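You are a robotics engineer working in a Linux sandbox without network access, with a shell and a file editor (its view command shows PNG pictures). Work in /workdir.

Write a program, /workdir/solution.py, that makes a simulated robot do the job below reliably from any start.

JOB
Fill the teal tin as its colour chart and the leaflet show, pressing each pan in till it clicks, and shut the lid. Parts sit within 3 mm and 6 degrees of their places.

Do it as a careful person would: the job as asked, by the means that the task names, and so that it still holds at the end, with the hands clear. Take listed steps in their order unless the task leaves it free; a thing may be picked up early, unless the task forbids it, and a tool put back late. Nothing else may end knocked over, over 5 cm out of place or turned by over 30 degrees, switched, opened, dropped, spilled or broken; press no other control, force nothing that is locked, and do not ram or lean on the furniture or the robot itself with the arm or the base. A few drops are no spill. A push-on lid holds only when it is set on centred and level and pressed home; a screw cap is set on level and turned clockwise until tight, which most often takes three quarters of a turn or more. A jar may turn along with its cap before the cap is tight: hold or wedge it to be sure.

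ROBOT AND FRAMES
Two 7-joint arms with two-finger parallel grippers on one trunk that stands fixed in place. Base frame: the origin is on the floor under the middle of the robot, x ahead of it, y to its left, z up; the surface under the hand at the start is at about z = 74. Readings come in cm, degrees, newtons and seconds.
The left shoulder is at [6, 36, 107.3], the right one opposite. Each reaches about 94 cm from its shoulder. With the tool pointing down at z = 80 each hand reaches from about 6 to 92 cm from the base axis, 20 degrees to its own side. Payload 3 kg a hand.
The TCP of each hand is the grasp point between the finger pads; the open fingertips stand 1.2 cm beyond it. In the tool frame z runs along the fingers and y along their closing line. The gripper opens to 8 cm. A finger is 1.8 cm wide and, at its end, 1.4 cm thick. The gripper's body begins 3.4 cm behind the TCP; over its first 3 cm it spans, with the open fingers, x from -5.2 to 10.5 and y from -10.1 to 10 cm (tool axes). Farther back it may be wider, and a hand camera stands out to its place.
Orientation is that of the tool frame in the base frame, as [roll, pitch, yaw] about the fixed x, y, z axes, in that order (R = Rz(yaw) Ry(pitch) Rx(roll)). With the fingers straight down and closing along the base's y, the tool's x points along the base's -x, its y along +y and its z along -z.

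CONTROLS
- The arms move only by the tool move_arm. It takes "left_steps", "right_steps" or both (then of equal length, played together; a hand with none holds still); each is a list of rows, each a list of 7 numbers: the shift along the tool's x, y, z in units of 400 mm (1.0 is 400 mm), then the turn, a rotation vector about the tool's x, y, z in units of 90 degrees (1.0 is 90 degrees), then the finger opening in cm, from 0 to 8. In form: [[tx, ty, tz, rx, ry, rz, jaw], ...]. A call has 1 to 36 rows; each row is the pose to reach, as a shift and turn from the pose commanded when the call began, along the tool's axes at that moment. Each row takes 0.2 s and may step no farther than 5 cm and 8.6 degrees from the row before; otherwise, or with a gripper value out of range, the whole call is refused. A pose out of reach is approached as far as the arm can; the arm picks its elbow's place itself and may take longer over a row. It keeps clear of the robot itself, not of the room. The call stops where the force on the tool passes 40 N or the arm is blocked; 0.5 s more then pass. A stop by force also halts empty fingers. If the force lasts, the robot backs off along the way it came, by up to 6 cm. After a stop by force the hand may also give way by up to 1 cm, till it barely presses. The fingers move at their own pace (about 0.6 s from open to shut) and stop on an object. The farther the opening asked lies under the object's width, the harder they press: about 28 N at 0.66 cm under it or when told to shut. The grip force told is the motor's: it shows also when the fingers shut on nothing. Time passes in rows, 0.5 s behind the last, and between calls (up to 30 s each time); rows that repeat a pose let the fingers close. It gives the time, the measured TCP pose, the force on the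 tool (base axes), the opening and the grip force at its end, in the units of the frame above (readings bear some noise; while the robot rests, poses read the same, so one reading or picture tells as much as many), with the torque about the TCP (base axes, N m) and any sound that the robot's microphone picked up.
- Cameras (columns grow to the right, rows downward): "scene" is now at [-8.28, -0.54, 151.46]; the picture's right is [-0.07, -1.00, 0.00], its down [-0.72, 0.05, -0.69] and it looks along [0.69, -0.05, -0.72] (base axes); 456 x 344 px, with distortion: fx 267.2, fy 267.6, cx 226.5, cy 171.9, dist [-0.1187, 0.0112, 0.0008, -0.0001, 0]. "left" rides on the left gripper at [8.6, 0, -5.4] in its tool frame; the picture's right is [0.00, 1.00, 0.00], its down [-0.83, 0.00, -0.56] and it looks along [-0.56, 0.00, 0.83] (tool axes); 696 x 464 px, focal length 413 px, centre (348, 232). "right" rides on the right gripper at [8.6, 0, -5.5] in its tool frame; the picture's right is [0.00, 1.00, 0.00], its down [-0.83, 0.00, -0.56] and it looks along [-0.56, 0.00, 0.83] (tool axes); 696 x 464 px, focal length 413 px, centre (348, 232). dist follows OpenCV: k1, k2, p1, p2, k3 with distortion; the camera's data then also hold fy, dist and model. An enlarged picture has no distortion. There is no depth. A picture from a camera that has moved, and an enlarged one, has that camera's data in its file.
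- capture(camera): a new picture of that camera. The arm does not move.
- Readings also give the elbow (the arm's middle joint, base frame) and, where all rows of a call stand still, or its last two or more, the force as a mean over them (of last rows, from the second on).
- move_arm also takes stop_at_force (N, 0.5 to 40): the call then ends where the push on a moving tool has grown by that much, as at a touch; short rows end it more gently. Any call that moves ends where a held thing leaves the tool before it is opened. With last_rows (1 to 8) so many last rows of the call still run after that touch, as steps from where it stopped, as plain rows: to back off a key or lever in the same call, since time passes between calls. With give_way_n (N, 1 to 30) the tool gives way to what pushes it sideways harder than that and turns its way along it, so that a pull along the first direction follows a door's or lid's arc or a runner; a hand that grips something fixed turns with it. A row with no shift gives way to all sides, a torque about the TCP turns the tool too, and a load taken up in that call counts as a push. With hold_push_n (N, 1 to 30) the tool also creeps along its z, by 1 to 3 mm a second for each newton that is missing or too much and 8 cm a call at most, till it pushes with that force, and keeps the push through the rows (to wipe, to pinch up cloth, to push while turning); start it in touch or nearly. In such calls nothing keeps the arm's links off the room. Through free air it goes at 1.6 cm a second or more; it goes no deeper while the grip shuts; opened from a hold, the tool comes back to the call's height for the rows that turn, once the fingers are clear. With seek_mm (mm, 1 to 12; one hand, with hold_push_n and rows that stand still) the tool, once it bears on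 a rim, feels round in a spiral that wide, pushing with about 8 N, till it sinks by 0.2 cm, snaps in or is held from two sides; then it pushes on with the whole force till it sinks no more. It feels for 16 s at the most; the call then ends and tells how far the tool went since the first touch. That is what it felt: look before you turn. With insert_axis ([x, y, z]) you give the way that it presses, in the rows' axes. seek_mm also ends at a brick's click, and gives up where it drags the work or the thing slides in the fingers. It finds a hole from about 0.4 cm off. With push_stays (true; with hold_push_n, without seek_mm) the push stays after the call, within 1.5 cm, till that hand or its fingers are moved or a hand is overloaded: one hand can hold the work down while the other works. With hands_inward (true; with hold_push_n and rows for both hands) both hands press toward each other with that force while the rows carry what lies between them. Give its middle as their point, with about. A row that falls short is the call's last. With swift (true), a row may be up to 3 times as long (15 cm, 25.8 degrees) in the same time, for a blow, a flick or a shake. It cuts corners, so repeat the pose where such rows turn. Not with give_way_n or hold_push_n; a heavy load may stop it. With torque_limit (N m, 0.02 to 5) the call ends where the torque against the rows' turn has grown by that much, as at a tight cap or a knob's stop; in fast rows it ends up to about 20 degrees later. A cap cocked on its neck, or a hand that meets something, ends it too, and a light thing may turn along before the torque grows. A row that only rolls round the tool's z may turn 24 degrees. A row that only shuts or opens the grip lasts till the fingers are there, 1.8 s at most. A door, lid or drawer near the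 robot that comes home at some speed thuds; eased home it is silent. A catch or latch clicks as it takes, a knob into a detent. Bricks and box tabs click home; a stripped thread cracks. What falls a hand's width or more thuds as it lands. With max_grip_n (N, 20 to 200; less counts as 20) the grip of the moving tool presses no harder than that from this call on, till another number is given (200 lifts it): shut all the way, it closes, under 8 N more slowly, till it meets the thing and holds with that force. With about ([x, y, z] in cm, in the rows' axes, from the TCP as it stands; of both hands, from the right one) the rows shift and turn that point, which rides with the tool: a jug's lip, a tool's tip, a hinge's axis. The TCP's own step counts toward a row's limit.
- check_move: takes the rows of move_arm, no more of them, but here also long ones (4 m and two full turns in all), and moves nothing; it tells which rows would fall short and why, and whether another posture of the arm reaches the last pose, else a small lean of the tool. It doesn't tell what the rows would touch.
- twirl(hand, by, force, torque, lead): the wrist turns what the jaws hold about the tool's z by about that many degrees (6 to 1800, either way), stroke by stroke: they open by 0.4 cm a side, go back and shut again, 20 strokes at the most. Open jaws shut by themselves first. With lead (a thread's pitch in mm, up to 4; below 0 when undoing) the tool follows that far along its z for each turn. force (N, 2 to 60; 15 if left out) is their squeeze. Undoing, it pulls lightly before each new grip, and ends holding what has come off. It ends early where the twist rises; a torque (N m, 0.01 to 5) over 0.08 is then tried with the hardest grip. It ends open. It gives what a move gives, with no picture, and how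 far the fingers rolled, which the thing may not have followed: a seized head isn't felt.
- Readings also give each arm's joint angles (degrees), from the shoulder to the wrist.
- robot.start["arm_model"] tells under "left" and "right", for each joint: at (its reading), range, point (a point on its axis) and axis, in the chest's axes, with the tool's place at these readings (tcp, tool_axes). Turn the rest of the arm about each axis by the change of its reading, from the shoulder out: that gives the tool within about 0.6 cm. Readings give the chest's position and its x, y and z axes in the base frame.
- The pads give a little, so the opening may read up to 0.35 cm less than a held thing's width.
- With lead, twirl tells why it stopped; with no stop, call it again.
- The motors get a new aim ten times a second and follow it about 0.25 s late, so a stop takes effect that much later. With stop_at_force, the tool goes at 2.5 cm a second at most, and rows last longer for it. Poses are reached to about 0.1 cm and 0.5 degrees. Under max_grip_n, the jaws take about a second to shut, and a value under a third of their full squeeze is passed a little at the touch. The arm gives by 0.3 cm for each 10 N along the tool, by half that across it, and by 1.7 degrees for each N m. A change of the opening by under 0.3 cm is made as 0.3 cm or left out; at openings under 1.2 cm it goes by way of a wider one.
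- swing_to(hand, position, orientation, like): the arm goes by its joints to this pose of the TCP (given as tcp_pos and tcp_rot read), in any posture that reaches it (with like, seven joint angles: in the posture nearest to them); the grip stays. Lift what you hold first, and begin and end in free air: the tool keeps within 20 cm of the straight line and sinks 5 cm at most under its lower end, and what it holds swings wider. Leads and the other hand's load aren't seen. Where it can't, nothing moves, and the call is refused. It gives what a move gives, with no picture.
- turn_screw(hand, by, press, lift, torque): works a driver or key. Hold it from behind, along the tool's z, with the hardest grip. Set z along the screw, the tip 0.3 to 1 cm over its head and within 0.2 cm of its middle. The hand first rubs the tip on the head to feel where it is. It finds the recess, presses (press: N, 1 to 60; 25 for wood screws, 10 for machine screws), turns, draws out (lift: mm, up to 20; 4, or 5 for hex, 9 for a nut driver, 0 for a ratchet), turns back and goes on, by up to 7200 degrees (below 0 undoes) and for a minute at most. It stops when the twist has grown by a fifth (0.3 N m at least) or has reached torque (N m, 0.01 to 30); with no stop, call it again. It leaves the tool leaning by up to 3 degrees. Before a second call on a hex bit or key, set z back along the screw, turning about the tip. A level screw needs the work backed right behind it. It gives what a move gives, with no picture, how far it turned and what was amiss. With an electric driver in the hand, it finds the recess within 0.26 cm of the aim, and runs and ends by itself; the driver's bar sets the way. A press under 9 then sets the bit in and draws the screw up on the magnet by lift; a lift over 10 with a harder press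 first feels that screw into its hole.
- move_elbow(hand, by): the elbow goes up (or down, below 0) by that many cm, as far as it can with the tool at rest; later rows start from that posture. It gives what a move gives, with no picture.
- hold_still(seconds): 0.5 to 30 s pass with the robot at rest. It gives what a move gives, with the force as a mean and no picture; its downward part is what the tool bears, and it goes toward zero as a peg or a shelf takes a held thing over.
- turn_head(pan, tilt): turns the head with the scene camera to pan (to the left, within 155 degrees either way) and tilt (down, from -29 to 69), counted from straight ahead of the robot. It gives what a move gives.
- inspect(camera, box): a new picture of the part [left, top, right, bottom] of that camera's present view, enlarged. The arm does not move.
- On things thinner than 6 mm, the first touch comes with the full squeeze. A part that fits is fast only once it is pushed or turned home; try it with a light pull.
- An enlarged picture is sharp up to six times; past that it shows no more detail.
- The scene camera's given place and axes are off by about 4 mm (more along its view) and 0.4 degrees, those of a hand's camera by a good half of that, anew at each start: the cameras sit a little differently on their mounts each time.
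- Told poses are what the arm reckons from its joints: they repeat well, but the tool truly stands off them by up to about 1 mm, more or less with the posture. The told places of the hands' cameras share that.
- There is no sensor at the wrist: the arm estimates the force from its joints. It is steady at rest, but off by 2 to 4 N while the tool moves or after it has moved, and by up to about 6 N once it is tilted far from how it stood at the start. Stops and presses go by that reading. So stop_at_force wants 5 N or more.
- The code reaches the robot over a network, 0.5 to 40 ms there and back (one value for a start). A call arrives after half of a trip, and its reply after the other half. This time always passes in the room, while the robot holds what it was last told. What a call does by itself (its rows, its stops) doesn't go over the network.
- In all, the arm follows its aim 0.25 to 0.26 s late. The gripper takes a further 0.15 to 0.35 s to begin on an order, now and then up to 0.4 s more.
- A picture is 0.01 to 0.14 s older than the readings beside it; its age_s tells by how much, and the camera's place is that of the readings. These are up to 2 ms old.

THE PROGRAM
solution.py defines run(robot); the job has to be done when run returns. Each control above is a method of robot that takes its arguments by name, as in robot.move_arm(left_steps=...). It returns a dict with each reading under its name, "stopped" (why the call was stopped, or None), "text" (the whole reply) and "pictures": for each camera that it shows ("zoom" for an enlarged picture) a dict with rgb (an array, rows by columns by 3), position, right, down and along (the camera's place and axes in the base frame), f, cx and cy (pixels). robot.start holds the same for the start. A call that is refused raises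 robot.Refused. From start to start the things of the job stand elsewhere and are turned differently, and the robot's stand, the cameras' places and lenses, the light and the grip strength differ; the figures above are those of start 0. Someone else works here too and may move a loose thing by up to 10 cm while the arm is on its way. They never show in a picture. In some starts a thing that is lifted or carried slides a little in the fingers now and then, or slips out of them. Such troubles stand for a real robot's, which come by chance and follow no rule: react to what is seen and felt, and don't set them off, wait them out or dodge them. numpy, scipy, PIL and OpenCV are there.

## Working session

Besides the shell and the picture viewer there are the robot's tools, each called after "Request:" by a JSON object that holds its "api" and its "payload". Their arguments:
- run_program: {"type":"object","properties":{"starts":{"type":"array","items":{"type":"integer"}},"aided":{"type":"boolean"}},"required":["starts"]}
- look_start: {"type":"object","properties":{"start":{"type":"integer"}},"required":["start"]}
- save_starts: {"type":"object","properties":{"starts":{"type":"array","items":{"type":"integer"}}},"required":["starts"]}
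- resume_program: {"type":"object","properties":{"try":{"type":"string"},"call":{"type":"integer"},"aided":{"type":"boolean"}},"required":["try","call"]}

Start 0 reads:
clock: 0.0
left_tcp_pos: [59.69, 30.41, 107.46]
left_tcp_rot: [180.0, -0.1, -180.0]
left_contact_force: [0.0, 0.0, 0.0]
left_torque: [0.0, 0.0, 0.0]
left_opening: 7.99
left_grip_force: 0.1
left_joint angles: [5.6, -1.4, 0.3, 119.6, 0.0, 61.8, 5.9]
left_elbow: [13.39, 35.2, 139.1]
right_tcp_pos: [52.52, -22.5, 104.08]
right_tcp_rot: [-180.0, 0.0, -180.0]
right_contact_force: [0.0, 0.0, 0.0]
right_torque: [0.0, 0.0, 0.0]
right_opening: 7.99
right_grip_force: 0.0
right_joint angles: [10.2, -8.8, 5.8, 133.3, 1.1, 55.4, 15.3]
right_elbow: [9.1, -34.59, 139.8]
chest position: [-0.0, 0.01, 107.3]
chest axes: [[1.0, 0.0, 0.0], [0.0, 1.0, 0.0], [0.0, 0.0, 1.0]]
head pan, tilt: [-3.8, 46.0]
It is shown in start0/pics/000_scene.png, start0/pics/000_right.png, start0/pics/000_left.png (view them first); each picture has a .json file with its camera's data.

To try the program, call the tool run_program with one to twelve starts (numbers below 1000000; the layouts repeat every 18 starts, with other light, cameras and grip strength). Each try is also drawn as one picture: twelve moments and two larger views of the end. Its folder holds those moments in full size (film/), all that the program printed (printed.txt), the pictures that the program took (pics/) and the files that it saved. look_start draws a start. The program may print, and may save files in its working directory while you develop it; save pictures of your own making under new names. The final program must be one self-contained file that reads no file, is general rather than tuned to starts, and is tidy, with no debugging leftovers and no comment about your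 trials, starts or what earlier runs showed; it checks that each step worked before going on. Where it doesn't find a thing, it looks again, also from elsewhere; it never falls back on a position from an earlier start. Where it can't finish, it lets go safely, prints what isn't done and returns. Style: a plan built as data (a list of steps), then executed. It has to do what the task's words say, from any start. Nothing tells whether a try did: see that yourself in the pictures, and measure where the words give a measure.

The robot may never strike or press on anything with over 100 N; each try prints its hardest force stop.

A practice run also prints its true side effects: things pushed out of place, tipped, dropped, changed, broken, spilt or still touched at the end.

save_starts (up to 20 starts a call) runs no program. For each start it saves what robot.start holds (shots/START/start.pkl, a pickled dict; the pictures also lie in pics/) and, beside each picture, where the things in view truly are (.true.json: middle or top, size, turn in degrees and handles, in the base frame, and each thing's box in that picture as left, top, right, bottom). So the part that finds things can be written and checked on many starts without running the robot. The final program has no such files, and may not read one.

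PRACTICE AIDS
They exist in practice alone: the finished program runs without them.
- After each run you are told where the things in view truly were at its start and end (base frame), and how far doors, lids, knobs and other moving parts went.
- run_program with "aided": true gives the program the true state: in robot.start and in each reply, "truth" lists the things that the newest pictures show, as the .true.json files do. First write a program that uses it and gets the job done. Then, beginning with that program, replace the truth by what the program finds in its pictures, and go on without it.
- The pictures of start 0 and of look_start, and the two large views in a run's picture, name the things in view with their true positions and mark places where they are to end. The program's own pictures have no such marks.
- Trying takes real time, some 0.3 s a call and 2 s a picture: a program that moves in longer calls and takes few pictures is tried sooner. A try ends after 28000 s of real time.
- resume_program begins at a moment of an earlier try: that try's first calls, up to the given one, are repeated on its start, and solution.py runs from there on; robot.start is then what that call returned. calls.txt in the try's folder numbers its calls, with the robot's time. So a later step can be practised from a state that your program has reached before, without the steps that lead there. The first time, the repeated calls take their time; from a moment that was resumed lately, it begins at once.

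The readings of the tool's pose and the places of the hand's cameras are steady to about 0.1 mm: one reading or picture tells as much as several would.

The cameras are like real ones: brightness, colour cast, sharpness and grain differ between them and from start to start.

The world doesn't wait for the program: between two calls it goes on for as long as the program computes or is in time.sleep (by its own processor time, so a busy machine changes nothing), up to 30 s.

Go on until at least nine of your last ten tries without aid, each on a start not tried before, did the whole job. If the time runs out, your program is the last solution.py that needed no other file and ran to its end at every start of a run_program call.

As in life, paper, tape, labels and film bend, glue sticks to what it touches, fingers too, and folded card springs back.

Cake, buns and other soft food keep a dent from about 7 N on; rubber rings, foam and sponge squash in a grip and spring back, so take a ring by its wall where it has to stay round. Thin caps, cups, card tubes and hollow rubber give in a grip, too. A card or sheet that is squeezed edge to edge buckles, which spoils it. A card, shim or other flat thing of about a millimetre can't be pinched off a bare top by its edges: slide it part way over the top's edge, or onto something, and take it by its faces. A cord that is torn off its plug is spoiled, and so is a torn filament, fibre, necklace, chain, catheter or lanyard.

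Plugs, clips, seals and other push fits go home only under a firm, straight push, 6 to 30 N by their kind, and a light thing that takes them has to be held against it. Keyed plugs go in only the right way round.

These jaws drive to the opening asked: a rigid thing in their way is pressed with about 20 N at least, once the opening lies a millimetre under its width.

```bash
cd /workdir; ls -laR . | head -50; cat start0/pics/*.json; nproc; free -g; python3 -V; pip list 2>/dev/null
```

```text
.:
total 16
drwxr-xr-x  4 agent agent 4096 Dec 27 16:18 .
drwxr-xr-x 22 root  root  4096 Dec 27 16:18 ..
drwxr-xr-x  2 agent agent 4096 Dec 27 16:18 pics
drwxr-xr-x  3 agent agent 4096 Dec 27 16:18 start0

./pics:
total 8
drwxr-xr-x 2 agent agent 4096 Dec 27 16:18 .
drwxr-xr-x 4 agent agent 4096 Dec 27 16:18 ..

./start0:
total 12
drwxr-xr-x 3 agent agent 4096 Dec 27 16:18 .
drwxr-xr-x 4 agent agent 4096 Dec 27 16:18 ..
drwxr-xr-x 2 agent agent 4096 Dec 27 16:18 pics

./start0/pics:
total 1112
drwxr-xr-x 2 agent agent   4096 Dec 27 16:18 .
drwxr-xr-x 3 agent agent   4096 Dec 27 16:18 ..
-rw-r--r-- 1 agent agent    194 Jan  1  1970 000_left.json
-rw-r--r-- 1 agent agent 396390 Jan  1  1970 000_left.png
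-rw-r--r-- 1 agent agent    196 Jan  1  1970 000_right.json
-rw-r--r-- 1 agent agent 484255 Jan  1  1970 000_right.png
-rw-r--r-- 1 agent agent    276 Jan  1  1970 000_scene.json
-rw-r--r-- 1 agent agent 231793 Jan  1  1970 000_scene.png
{"position": [51.13, 30.51, 112.86], "right": [0.0001, 1.0, -0.0003], "down": [0.8276, 0.0001, 0.5612], "along": [0.5612, -0.0004, -0.8276], "f": 413.1, "cx": 348.0, "cy": 232.0, "age_s": 0.042}{"position": [43.94, -22.51, 109.56], "right": [-0.0002, 1.0, -0.0009], "down": [0.8273, 0.0007, 0.5618], "along": [0.5618, -0.0007, -0.8273], "f": 413.1, "cx": 348.0, "cy": 232.0, "age_s": 0.041}{"position": [-8.28, -0.54, 151.46], "right": [-0.0669, -0.9978, 0.0], "down": [-0.7182, 0.0482, -0.6941], "along": [0.6926, -0.0465, -0.7198], "f": 267.2, "cx": 226.5, "cy": 171.9, "fy": 267.6, "dist": [-0.1187, 0.0112, 0.0008, -0.0001, 0], "model": "radial", "age_s": 0.053}2
               total        used        free      shared  buff/cache   available
Mem:               3           0           3           0           0           3
Swap:              0           0           0
Python 3.13.15
```

View /workdir/start0/pics/000_scene.png

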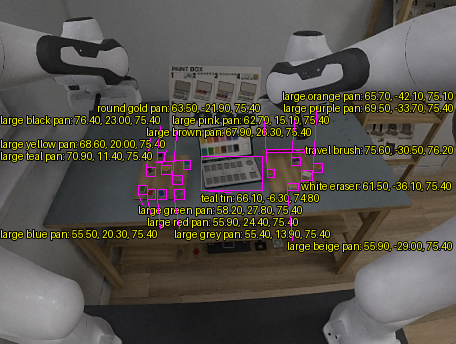

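View /workdir/start0/pics/000_right.png

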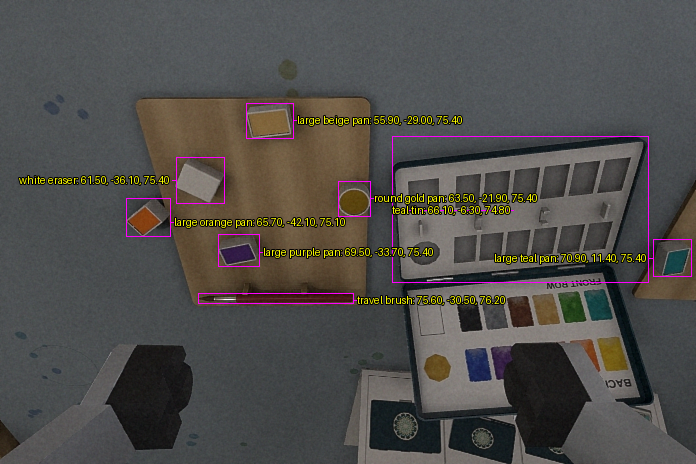

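View /workdir/start0/pics/000_left.png

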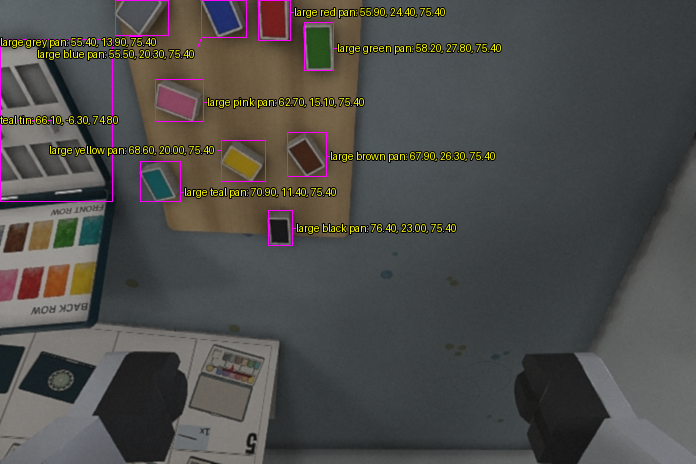

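Request:
{"api": "save_starts", "payload": {"starts": [0,1,2,3,4,5,6,7,8,9,10,11,12,13,14,15,16,17]}}

```text
shots/0: start.pkl, pics/000_scene.true.json, pics/000_right.true.json, pics/000_left.true.json
shots/1: start.pkl, pics/000_scene.true.json, pics/000_right.true.json, pics/000_left.true.json
shots/2: start.pkl, pics/000_scene.true.json, pics/000_right.true.json, pics/000_left.true.json
shots/3: start.pkl, pics/000_scene.true.json, pics/000_right.true.json, pics/000_left.true.json
shots/4: start.pkl, pics/000_scene.true.json, pics/000_right.true.json, pics/000_left.true.json
shots/5: start.pkl, pics/000_scene.true.json, pics/000_right.true.json, pics/000_left.true.json
shots/6: start.pkl, pics/000_scene.true.json, pics/000_right.true.json, pics/000_left.true.json
shots/7: start.pkl, pics/000_scene.true.json, pics/000_right.true.json, pics/000_left.true.json
shots/8: start.pkl, pics/000_scene.true.json, pics/000_right.true.json, pics/000_left.true.json
shots/9: start.pkl, pics/000_scene.true.json, pics/000_right.true.json, pics/000_left.true.json
shots/10: start.pkl, pics/000_scene.true.json, pics/000_right.true.json, pics/000_left.true.json
shots/11: start.pkl, pics/000_scene.true.json, pics/000_right.true.json, pics/000_left.true.json
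shots/12: start.pkl, pics/000_scene.true.json, pics/000_right.true.json, pics/000_left.true.json
shots/13: start.pkl, pics/000_scene.true.json, pics/000_right.true.json, pics/000_left.true.json
shots/14: start.pkl, pics/000_scene.true.json, pics/000_right.true.json, pics/000_left.true.json
shots/15: start.pkl, pics/000_scene.true.json, pics/000_right.true.json, pics/000_left.true.json
shots/16: start.pkl, pics/000_scene.true.json, pics/000_right.true.json, pics/000_left.true.json
shots/17: start.pkl, pics/000_scene.true.json, pics/000_right.true.json, pics/000_left.true.json
```

```bash
cd /workdir; cat > solution.py <<'E'
def run(robot):
    print({k:v for k,v in robot.start.items() if k!='pictures'})
    r=robot.inspect(camera='scene', box=[160,55,270,135])
    print(r['text'])
    r=robot.inspect(camera='scene', box=[165,60,222,102])
    r=robot.inspect(camera='scene', box=[210,60,267,102])
    r=robot.inspect(camera='scene', box=[165,90,222,132])
    r=robot.inspect(camera='scene', box=[210,90,267,132])
    r=robot.inspect(camera='scene', box=[190,125,275,195])
    r=robot.inspect(camera='right', box=[380,120,680,320])
    r=robot.inspect(camera='right', box=[180,240,380,340])
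    print({k:(v if k!='pictures' else {a:{c:d for c,d in b.items() if c!='rgb'} for a,b in v.items()}) for k,v in r.items()})
E
```

```text
(no output)
```

Request:
{"api": "run_program", "payload": {"starts": [0], "aided": true}}

```text
start 0: the program ran to its end; ended at 0 s after 8 calls; force stops 0; side effects: none; picture: runs/002_start0/film.png
truly, at the start (base frame, cm): teal tin middle [66.1, -6.3, 74.8], turned -83.0 degrees; white eraser middle [61.5, -36.1, 75.4], turned 149.0 degrees; travel brush middle [75.6, -30.5, 76.2], turned -90.0 degrees; large green pan middle [58.2, 27.8, 75.4], turned -89.0 degrees; large red pan middle [55.9, 24.4, 75.4], turned -93.0 degrees; large grey pan middle [55.4, 13.9, 75.4], turned -136.0 degrees; large blue pan middle [55.5, 20.3, 75.4], turned -72.0 degrees; large yellow pan middle [68.6, 20.0, 75.4], turned 144.0 degrees; large brown pan middle [67.9, 26.3, 75.4], turned 121.0 degrees; large pink pan middle [62.7, 15.1, 75.4], turned -23.0 degrees; large black pan middle [76.4, 23.0, 75.4], turned -91.0 degrees; large teal pan middle [70.9, 11.4, 75.4], turned -77.0 degrees; large purple pan middle [69.5, -33.7, 75.4], turned -167.0 degrees; large beige pan middle [55.9, -29.0, 75.4], turned 6.0 degrees; large orange pan middle [65.7, -42.1, 75.1], turned 37.0 degrees; round gold pan middle [63.5, -21.9, 75.4], turned -114.0 degrees
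truly, at the end (base frame, cm): teal tin middle [66.1, -6.3, 74.8], turned -83.0 degrees; white eraser middle [61.5, -36.1, 75.4], turned 149.0 degrees; travel brush middle [75.6, -30.5, 76.2], turned -90.0 degrees; large green pan middle [58.2, 27.8, 75.4], turned -89.0 degrees; large red pan middle [55.9, 24.4, 75.4], turned -93.0 degrees; large grey pan middle [55.4, 13.9, 75.4], turned -136.0 degrees; large blue pan middle [55.5, 20.3, 75.4], turned -72.0 degrees; large yellow pan middle [68.6, 20.0, 75.4], turned 144.0 degrees; large brown pan middle [67.9, 26.3, 75.4], turned 121.0 degrees; large pink pan middle [62.7, 15.1, 75.4], turned -23.0 degrees; large black pan middle [76.4, 23.0, 75.4], turned -91.0 degrees; large teal pan middle [70.9, 11.4, 75.4], turned -77.0 degrees; large purple pan middle [69.5, -33.7, 75.4], turned -167.0 degrees; large beige pan middle [55.9, -29.0, 75.4], turned 6.0 degrees; large orange pan middle [65.7, -42.1, 75.1], turned 37.0 degrees; round gold pan middle [63.5, -21.9, 75.4], turned -114.0 degrees
n f, cx and cy of its own': '', 'truth': [{'name': 'teal tin', 'centre': [66.1, -6.3, 74.8], 'size': [22.6, 14.0, 1.6], 'yaw': -83.0, 'tilt': 0, 'foot_top_z': [74.0, 75.6]}, {'name': 'white eraser', 'centre': [61.5, -36.1, 75.4], 'size': [2.8, 3.4, 1.6], 'yaw': 149.0, 'tilt': 0, 'foot_top_z': [74.6, 76.2]}, {'name': 'travel brush', 'centre': [75.6, -30.5, 76.2], 'size': [17.0, 1.0, 1.0], 'yaw': -90.0, 'tilt': 9, 'foot_top_z': [75.6, 76.8]}, {'name': 'large green pan', 'centre': [58.2, 27.8, 75.4], 'size': [2.2, 3.4, 1.6], 'yaw': -89.0, 'tilt': 0, 'foot_top_z': [74.6, 76.2]}, {'name': 'large red pan', 'centre': [55.9, 24.4, 75.4], 'size': [2.2, 3.4, 1.6], 'yaw': -93.0, 'tilt': 0, 'foot_top_z': [74.6, 76.2]}, {'name': 'large grey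 pan', 'centre': [55.4, 13.9, 75.4], 'size': [2.2, 3.4, 1.6], 'yaw': -136.0, 'tilt': 0, 'foot_top_z': [74.6, 76.2]}, {'name': 'large blue pan', 'centre': [55.5, 20.3, 75.4], 'size': [2.2, 3.4, 1.6], 'yaw': -72.0, 'tilt': 0, 'foot_top_z': [74.6, 76.2]}, {'name': 'large yellow pan', 'centre': [68.6, 20.0, 75.4], 'size': [2.2, 3.4, 1.6], 'yaw': 144.0, 'tilt': 0, 'foot_top_z': [74.6, 76.2]}, {'name': 'large brown pan', 'centre': [67.9, 26.3, 75.4], 'size': [2.2, 3.4, 1.6], 'yaw': 121.0, 'tilt': 0, 'foot_top_z': [74.6, 76.2]}, {'name': 'large pink pan', 'centre': [62.7, 15.1, 75.4], 'size': [2.2, 3.4, 1.6], 'yaw': -23.0, 'tilt': 0, 'foot_top_z': [74.6, 76.2]}, {'name': 'large black pan', 'centre': [76.4, 23.0, 75.4], 'size': [2.2, 3.4, 1.6], 'yaw': -91.0, 'tilt': 0, 'foot_top_z': [74.6, 76.2]}, {'name': 'large teal pan', 'centre': [70.9, 11.4, 75.4], 'size': [2.2, 3.4, 1.6], 'yaw': -77.0, 'tilt': 0, 'foot_top_z': [74.6, 76.2]}, {'name': 'large purple pan', 'centre': [69.5, -33.7, 75.4], 'size': [2.2, 3.4, 1.6], 'yaw': -167.0, 'tilt': 0, 'foot_top_z': [74.6, 76.2]}, {'name': 'large beige pan', 'centre': [55.9, -29.0, 75.4], 'size': [2.2, 3.4, 1.6], 'yaw': 6.0, 'tilt': 0, 'foot_top_z': [74.6, 76.2]}, {'name': 'large orange pan', 'centre': [65.7, -42.1, 75.1], 'size': [2.2, 3.4, 1.6], 'yaw': 37.0, 'tilt': 10, 'foot_top_z': [74.0, 76.3]}, {'name': 'round gold pan', 'centre': [63.5, -21.9, 75.4], 'size': [3.0, 3.0, 1.6], 'yaw': -114.0, 'tilt': 0, 'foot_top_z': [74.6, 76.2]}], 'pictures': {'zoom': {'position': array([ 43.96, -22.52, 109.57]), 'right': array([ 1.e-04,  1.e+00, -6.e-04]), 'down': array([8.271e-01, 4.000e-04, 5.621e-01]), 'along': array([ 5.621e-01, -6.000e-04, -8.271e-01]), 'f': 1437.5, 'cx': 584.6, 'cy': 30.2, 'age_s': 0.051}}}
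```

```bash
cd /workdir; ls -R runs | head -50; head -c 6000 runs/002_start0/printed.txt; cat shots/0/pics/000_scene.true.json | head -c 2500; cat runs/002_start0/calls.txt
```

```text
runs:
002_start0

runs/002_start0:
calls.txt
film
film.png
pics
printed.txt
solution.py

runs/002_start0/film:
00_0s.png
01_0s.png
02_0s.png
03_0s.png
04_0s.png
05_0s.png
06_0s.png
07_0s.png
08_0s.png
09_0s.png
10_0s.png
11_0s.png

runs/002_start0/pics:
000_left.json
000_left.png
000_right.json
000_right.png
000_scene.json
000_scene.png
001_zoom.json
001_zoom.png
002_zoom.json
002_zoom.png
003_zoom.json
003_zoom.png
004_zoom.json
004_zoom.png
005_zoom.json
005_zoom.png
006_zoom.json
006_zoom.png
007_zoom.json
007_zoom.png
008_zoom.json
008_zoom.png
{'stopped': None, 'text': 'clock: 0.0\nleft_tcp_pos: [59.69, 30.41, 107.46]\nleft_tcp_rot: [180.0, -0.1, -180.0]\nleft_contact_force: [0.0, 0.0, 0.0]\nleft_torque: [0.0, 0.0, 0.0]\nleft_opening: 7.99\nleft_grip_force: 0.1\nleft_joint angles: [5.6, -1.4, 0.3, 119.6, 0.0, 61.8, 5.9]\nleft_elbow: [13.39, 35.2, 139.1]\nright_tcp_pos: [52.52, -22.5, 104.08]\nright_tcp_rot: [-180.0, 0.0, -180.0]\nright_contact_force: [0.0, 0.0, 0.0]\nright_torque: [0.0, 0.0, 0.0]\nright_opening: 7.99\nright_grip_force: 0.0\nright_joint angles: [10.2, -8.8, 5.8, 133.3, 1.1, 55.4, 15.3]\nright_elbow: [9.1, -34.59, 139.8]\nchest position: [-0.0, 0.01, 107.3]\nchest axes: [[1.0, 0.0, 0.0], [0.0, 1.0, 0.0], [0.0, 0.0, 1.0]]\nhead pan, tilt: [-3.8, 46.0]', 'clock': 0.0, 'left_tcp_pos': [59.69, 30.41, 107.46], 'left_tcp_rot': [180.0, -0.1, -180.0], 'left_contact_force': [0.0, 0.0, 0.0], 'left_torque': [0.0, 0.0, 0.0], 'left_opening': 7.99, 'left_grip_force': 0.1, 'left_joint angles': [5.6, -1.4, 0.3, 119.6, 0.0, 61.8, 5.9], 'left_elbow': [13.39, 35.2, 139.1], 'right_tcp_pos':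 [52.52, -22.5, 104.08], 'right_tcp_rot': [-180.0, 0.0, -180.0], 'right_contact_force': [0.0, 0.0, 0.0], 'right_torque': [0.0, 0.0, 0.0], 'right_opening': 7.99, 'right_grip_force': 0.0, 'right_joint angles': [10.2, -8.8, 5.8, 133.3, 1.1, 55.4, 15.3], 'right_elbow': [9.1, -34.59, 139.8], 'chest position': [-0.0, 0.01, 107.3], 'chest axes': [[1.0, 0.0, 0.0], [0.0, 1.0, 0.0], [0.0, 0.0, 1.0]], 'head pan, tilt': [-3.8, 46.0], 'truth': [{'name': 'teal tin', 'centre': [66.1, -6.3, 74.8], 'size': [22.6, 14.0, 1.6], 'yaw': -83.0, 'tilt': 0, 'foot_top_z': [74.0, 75.6]}, {'name': 'white eraser', 'centre': [61.5, -36.1, 75.4], 'size': [2.8, 3.4, 1.6], 'yaw': 149.0, 'tilt': 0, 'foot_top_z': [74.6, 76.2]}, {'name': 'travel brush', 'centre': [75.6, -30.5, 76.2], 'size': [17.0, 1.0, 1.0], 'yaw': -90.0, 'tilt': 9, 'foot_top_z': [75.6, 76.8]}, {'name': 'large green pan', 'centre': [58.2, 27.8, 75.4], 'size': [2.2, 3.4, 1.6], 'yaw': -89.0, 'tilt': 0, 'foot_top_z': [74.6, 76.2]}, {'name': 'large red pan', 'centre': [55.9, 24.4, 75.4], 'size': [2.2, 3.4, 1.6], 'yaw': -93.0, 'tilt': 0, 'foot_top_z': [74.6, 76.2]}, {'name': 'large grey pan', 'centre': [55.4, 13.9, 75.4], 'size': [2.2, 3.4, 1.6], 'yaw': -136.0, 'tilt': 0, 'foot_top_z': [74.6, 76.2]}, {'name': 'large blue pan', 'centre': [55.5, 20.3, 75.4], 'size': [2.2, 3.4, 1.6], 'yaw': -72.0, 'tilt': 0, 'foot_top_z': [74.6, 76.2]}, {'name': 'large yellow pan', 'centre': [68.6, 20.0, 75.4], 'size': [2.2, 3.4, 1.6], 'yaw': 144.0, 'tilt': 0, 'foot_top_z': [74.6, 76.2]}, {'name': 'large brown pan', 'centre': [67.9, 26.3, 75.4], 'size': [2.2, 3.4, 1.6], 'yaw': 121.0, 'tilt': 0, 'foot_top_z': [74.6, 76.2]}, {'name': 'large pink pan', 'centre': [62.7, 15.1, 75.4], 'size': [2.2, 3.4, 1.6], 'yaw': -23.0, 'tilt': 0, 'foot_top_z': [74.6, 76.2]}, {'name':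 'large black pan', 'centre': [76.4, 23.0, 75.4], 'size': [2.2, 3.4, 1.6], 'yaw': -91.0, 'tilt': 0, 'foot_top_z': [74.6, 76.2]}, {'name': 'large teal pan', 'centre': [70.9, 11.4, 75.4], 'size': [2.2, 3.4, 1.6], 'yaw': -77.0, 'tilt': 0, 'foot_top_z': [74.6, 76.2]}, {'name': 'large purple pan', 'centre': [69.5, -33.7, 75.4], 'size': [2.2, 3.4, 1.6], 'yaw': -167.0, 'tilt': 0, 'foot_top_z': [74.6, 76.2]}, {'name': 'large beige pan', 'centre': [55.9, -29.0, 75.4], 'size': [2.2, 3.4, 1.6], 'yaw': 6.0, 'tilt': 0, 'foot_top_z': [74.6, 76.2]}, {'name': 'large orange pan', 'centre': [65.7, -42.1, 75.1], 'size': [2.2, 3.4, 1.6], 'yaw': 37.0, 'tilt': 10, 'foot_top_z': [74.0, 76.3]}, {'name': 'round gold pan', 'centre': [63.5, -21.9, 75.4], 'size': [3.0, 3.0, 1.6], 'yaw': -114.0, 'tilt': 0, 'foot_top_z': [74.6, 76.2]}], 'arm_model': {'left': {'at': [5.64, -1.39, 0.3, 119.63, -0.03, 61.82, 5.93], 'range': [[-164.0, 164.0], [-99.0, 99.0], [-164.0, 164.0], [6.0, 174.0], [-164.0, 164.0], [-33.0, 179.0], [-209.0, 119.0]], 'point': [[6.0, 36.0, 0.0], [6.0, 36.0, 0.0], [5.24, 36.08, 31.59], [13.44, 35.22, 31.79], [50.97, 31.32, 20.89], [50.97, 31.32, 20.89], [59.71, 30.42, 10.18]], 'axis': [[0.0, 0.0, -1.0], [0.0982, 0.9952, 0.0], [0.0241, -0.0024, -0.9997], [0.1034, 0.9946, 0.0001], [-0.8762, 0.091, 0.4732], [0.1036, 0.9946, 0.0006], [0.0011, -0.0007, 1.0]], 'slides': [False, False, False, False, False, False, False], 'tcp': [59.7, 30.42, 0.18], 'tool_axes': [[-1.0, 0.0004, 0.0011], [0.0004, 1.0, 0.0007], [-0.0011, 0.0007, -1.0]]}, 'right': {'at': [10.2, -8.81, 5.84, 133.34, 1.09, 55.44, 15.35], 'range': [[-164.0, 164.0], [-99.0, 99.0], [-164.0, 164.0], [6.0, 174.0], [-164.0, 164.0], [-33.0, 179.0], [-209.0, 119.0]], 'point': [[6.0, -36.0, 0.0], [6.0, -36.0, 0.0], [1.24, -36.86, 31.23], [9.07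, -34.59, 32.48], [44.03, -24.83, 17.49], [44.03, -24.83, 17.49], [52.52, -22.5, 6.78]], 'axis': [[0.0, 0.0, 1.0], [-0.1771, 0.9842, 0.0], [-0.1507, -0.0271, 0.9882], [-0.2752, 0.9613, -0.0156], [0.794, 0.2181, -0.5675], [-0.2648, 0.9643, 0.0], [-0.0002, 0.0, -1.0]], 'slides': [False, False, False, False, False, False, False], 'tcp': [52.51, -22.5, -3.22], 'tool_axes': [[-1.0, -0.0002, 0.0002], [-0.0002, 1.0, 0.0], [-0.0002, 0.0, -1.0]]}}}
4.02 times; it has an f, cx and cy of its own
{'stopped': None, 'text': '3.48 times; it has an f, cx and cy of its own', '3.48 times; it has an f, cx and cy of its own': '', 'truth': [{'name': 'teal tin', 'centre': [66.1, -6.3, 74.8], 'size': [22.6, 14.0, 1.6], 'yaw': -83.0, 'tilt': 0, 'foot_top_z': [74.0, 75.6]}, {'name': 'white eraser', 'centre': [61.5, -36.1, 75.4], 'size': [2.8, 3.4, 1.6], 'yaw': 149.0, 'tilt': 0, 'foot_top_z': [74.6, 76.2]}, {'name': 'travel brush', 'centre': [75.6, -30.5, 76.2], 'size': [17.0, 1.0, 1.0], 'yaw': -90.0, 'tilt': 9, 'foot_top_z': [75.6, 76.8]}, {'name': 'large green pan', 'centre': [58.2, 27.8, 75.4], 'size': [2.2, 3.4, 1.6], 'yaw': -89.0, 'tilt': 0, 'foot_top_z': [74.6, 76.2]}, {'name': 'large red pan', 'centre': [55.9, 24.4, 75.4], 'size': [2.2, 3.4, 1.6], 'yaw': -93.0, 'tilt': 0, 'foot_top_z': [74.6, 76.2]}, {'name': 'large grey pan', '{"time_s": 0.0, "things": [{"name": "teal tin", "centre": [66.1, -6.3, 74.8], "size": [22.6, 14.0, 1.6], "yaw": -83.0, "tilt": 0, "foot_top_z": [74.0, 75.6], "box": [201, 156, 262, 190]}, {"name": "white eraser", "centre": [61.5, -36.1, 75.4], "size": [2.8, 3.4, 1.6], "yaw": 149.0, "tilt": 0, "foot_top_z": [74.6, 76.2], "box": [301, 170, 312, 180]}, {"name": "travel brush", "centre": [75.6, -30.5, 76.2], "size": [17.0, 1.0, 1.0], "yaw": -90.0, "tilt": 9, "foot_top_z":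 [75.6, 76.8], "box": [266, 149, 304, 152]}, {"name": "large green pan", "centre": [58.2, 27.8, 75.4], "size": [2.2, 3.4, 1.6], "yaw": -89.0, "tilt": 0, "foot_top_z": [74.6, 76.2], "box": [138, 185, 147, 194]}, {"name": "large red pan", "centre": [55.9, 24.4, 75.4], "size": [2.2, 3.4, 1.6], "yaw": -93.0, "tilt": 0, "foot_top_z": [74.6, 76.2], "box": [147, 189, 155, 199]}, {"name": "large grey pan", "centre": [55.4, 13.9, 75.4], "size": [2.2, 3.4, 1.6], "yaw": -136.0, "tilt": 0, "foot_top_z": [74.6, 76.2], "box": [174, 189, 184, 199]}, {"name": "large blue pan", "centre": [55.5, 20.3, 75.4], "size": [2.2, 3.4, 1.6], "yaw": -72.0, "tilt": 0, "foot_top_z": [74.6, 76.2], "box": [157, 189, 166, 199]}, {"name": "large yellow pan", "centre": [68.6, 20.0, 75.4], "size": [2.2, 3.4, 1.6], "yaw": 144.0, "tilt": 0, "foot_top_z": [74.6, 76.2], "box": [161, 165, 171, 174]}, {"name": "large brown pan", "centre": [67.9, 26.3, 75.4], "size": [2.2, 3.4, 1.6], "yaw": 121.0, "tilt": 0, "foot_top_z": [74.6, 76.2], "box": [146, 167, 155, 176]}, {"name": "large pink pan", "centre": [62.7, 15.1, 75.4], "size": [2.2, 3.4, 1.6], "yaw": -23.0, "tilt": 0, "foot_top_z": [74.6, 76.2], "box": [172, 175, 182, 184]}, {"name": "large black pan", "centre": [76.4, 23.0, 75.4], "size": [2.2, 3.4, 1.6], "yaw": -91.0, "tilt": 0, "foot_top_z": [74.6, 76.2], "box": [157, 152, 164, 161]}, {"name": "large teal pan", "centre": [70.9, 11.4, 75.4], "size": [2.2, 3.4, 1.6], "yaw": -77.0, "tilt": 0, "foot_top_z": [74.6, 76.2], "box": [183, 160, 190, 169]}, {"name": "large purple pan", "centre": [69.5, -33.7, 75.4], "size": [2.2, 3.4, 1.6], "yaw": -167.0, "tilt": 0, "foot_top_z": [74.6, 76.2], "box": [291, 157, 300, 165]}, {"name": "large beige pan", "centre": [55.9, -29.0, 75.4], "size": [2.2, 3.4, 1.6], "yaw": 6.0, "tilt":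 0, "foot_top_z": [74.6, 76.2], "box": [287, 183, 298, 190]}, {"name": "large orange pan", "centre": [65.7, -42.1, 75.1], "size": [2.2, 3.4, 1.6], "yaw": 37.0, "tilt": 10, "foot_top_z": [74.0, 76.3], "box": [313, 163, 3221 0.0 s inspect
2 0.1 s inspect
3 0.1 s inspect
4 0.1 s inspect
5 0.1 s inspect
6 0.1 s inspect
7 0.1 s inspect
8 0.1 s inspect
```

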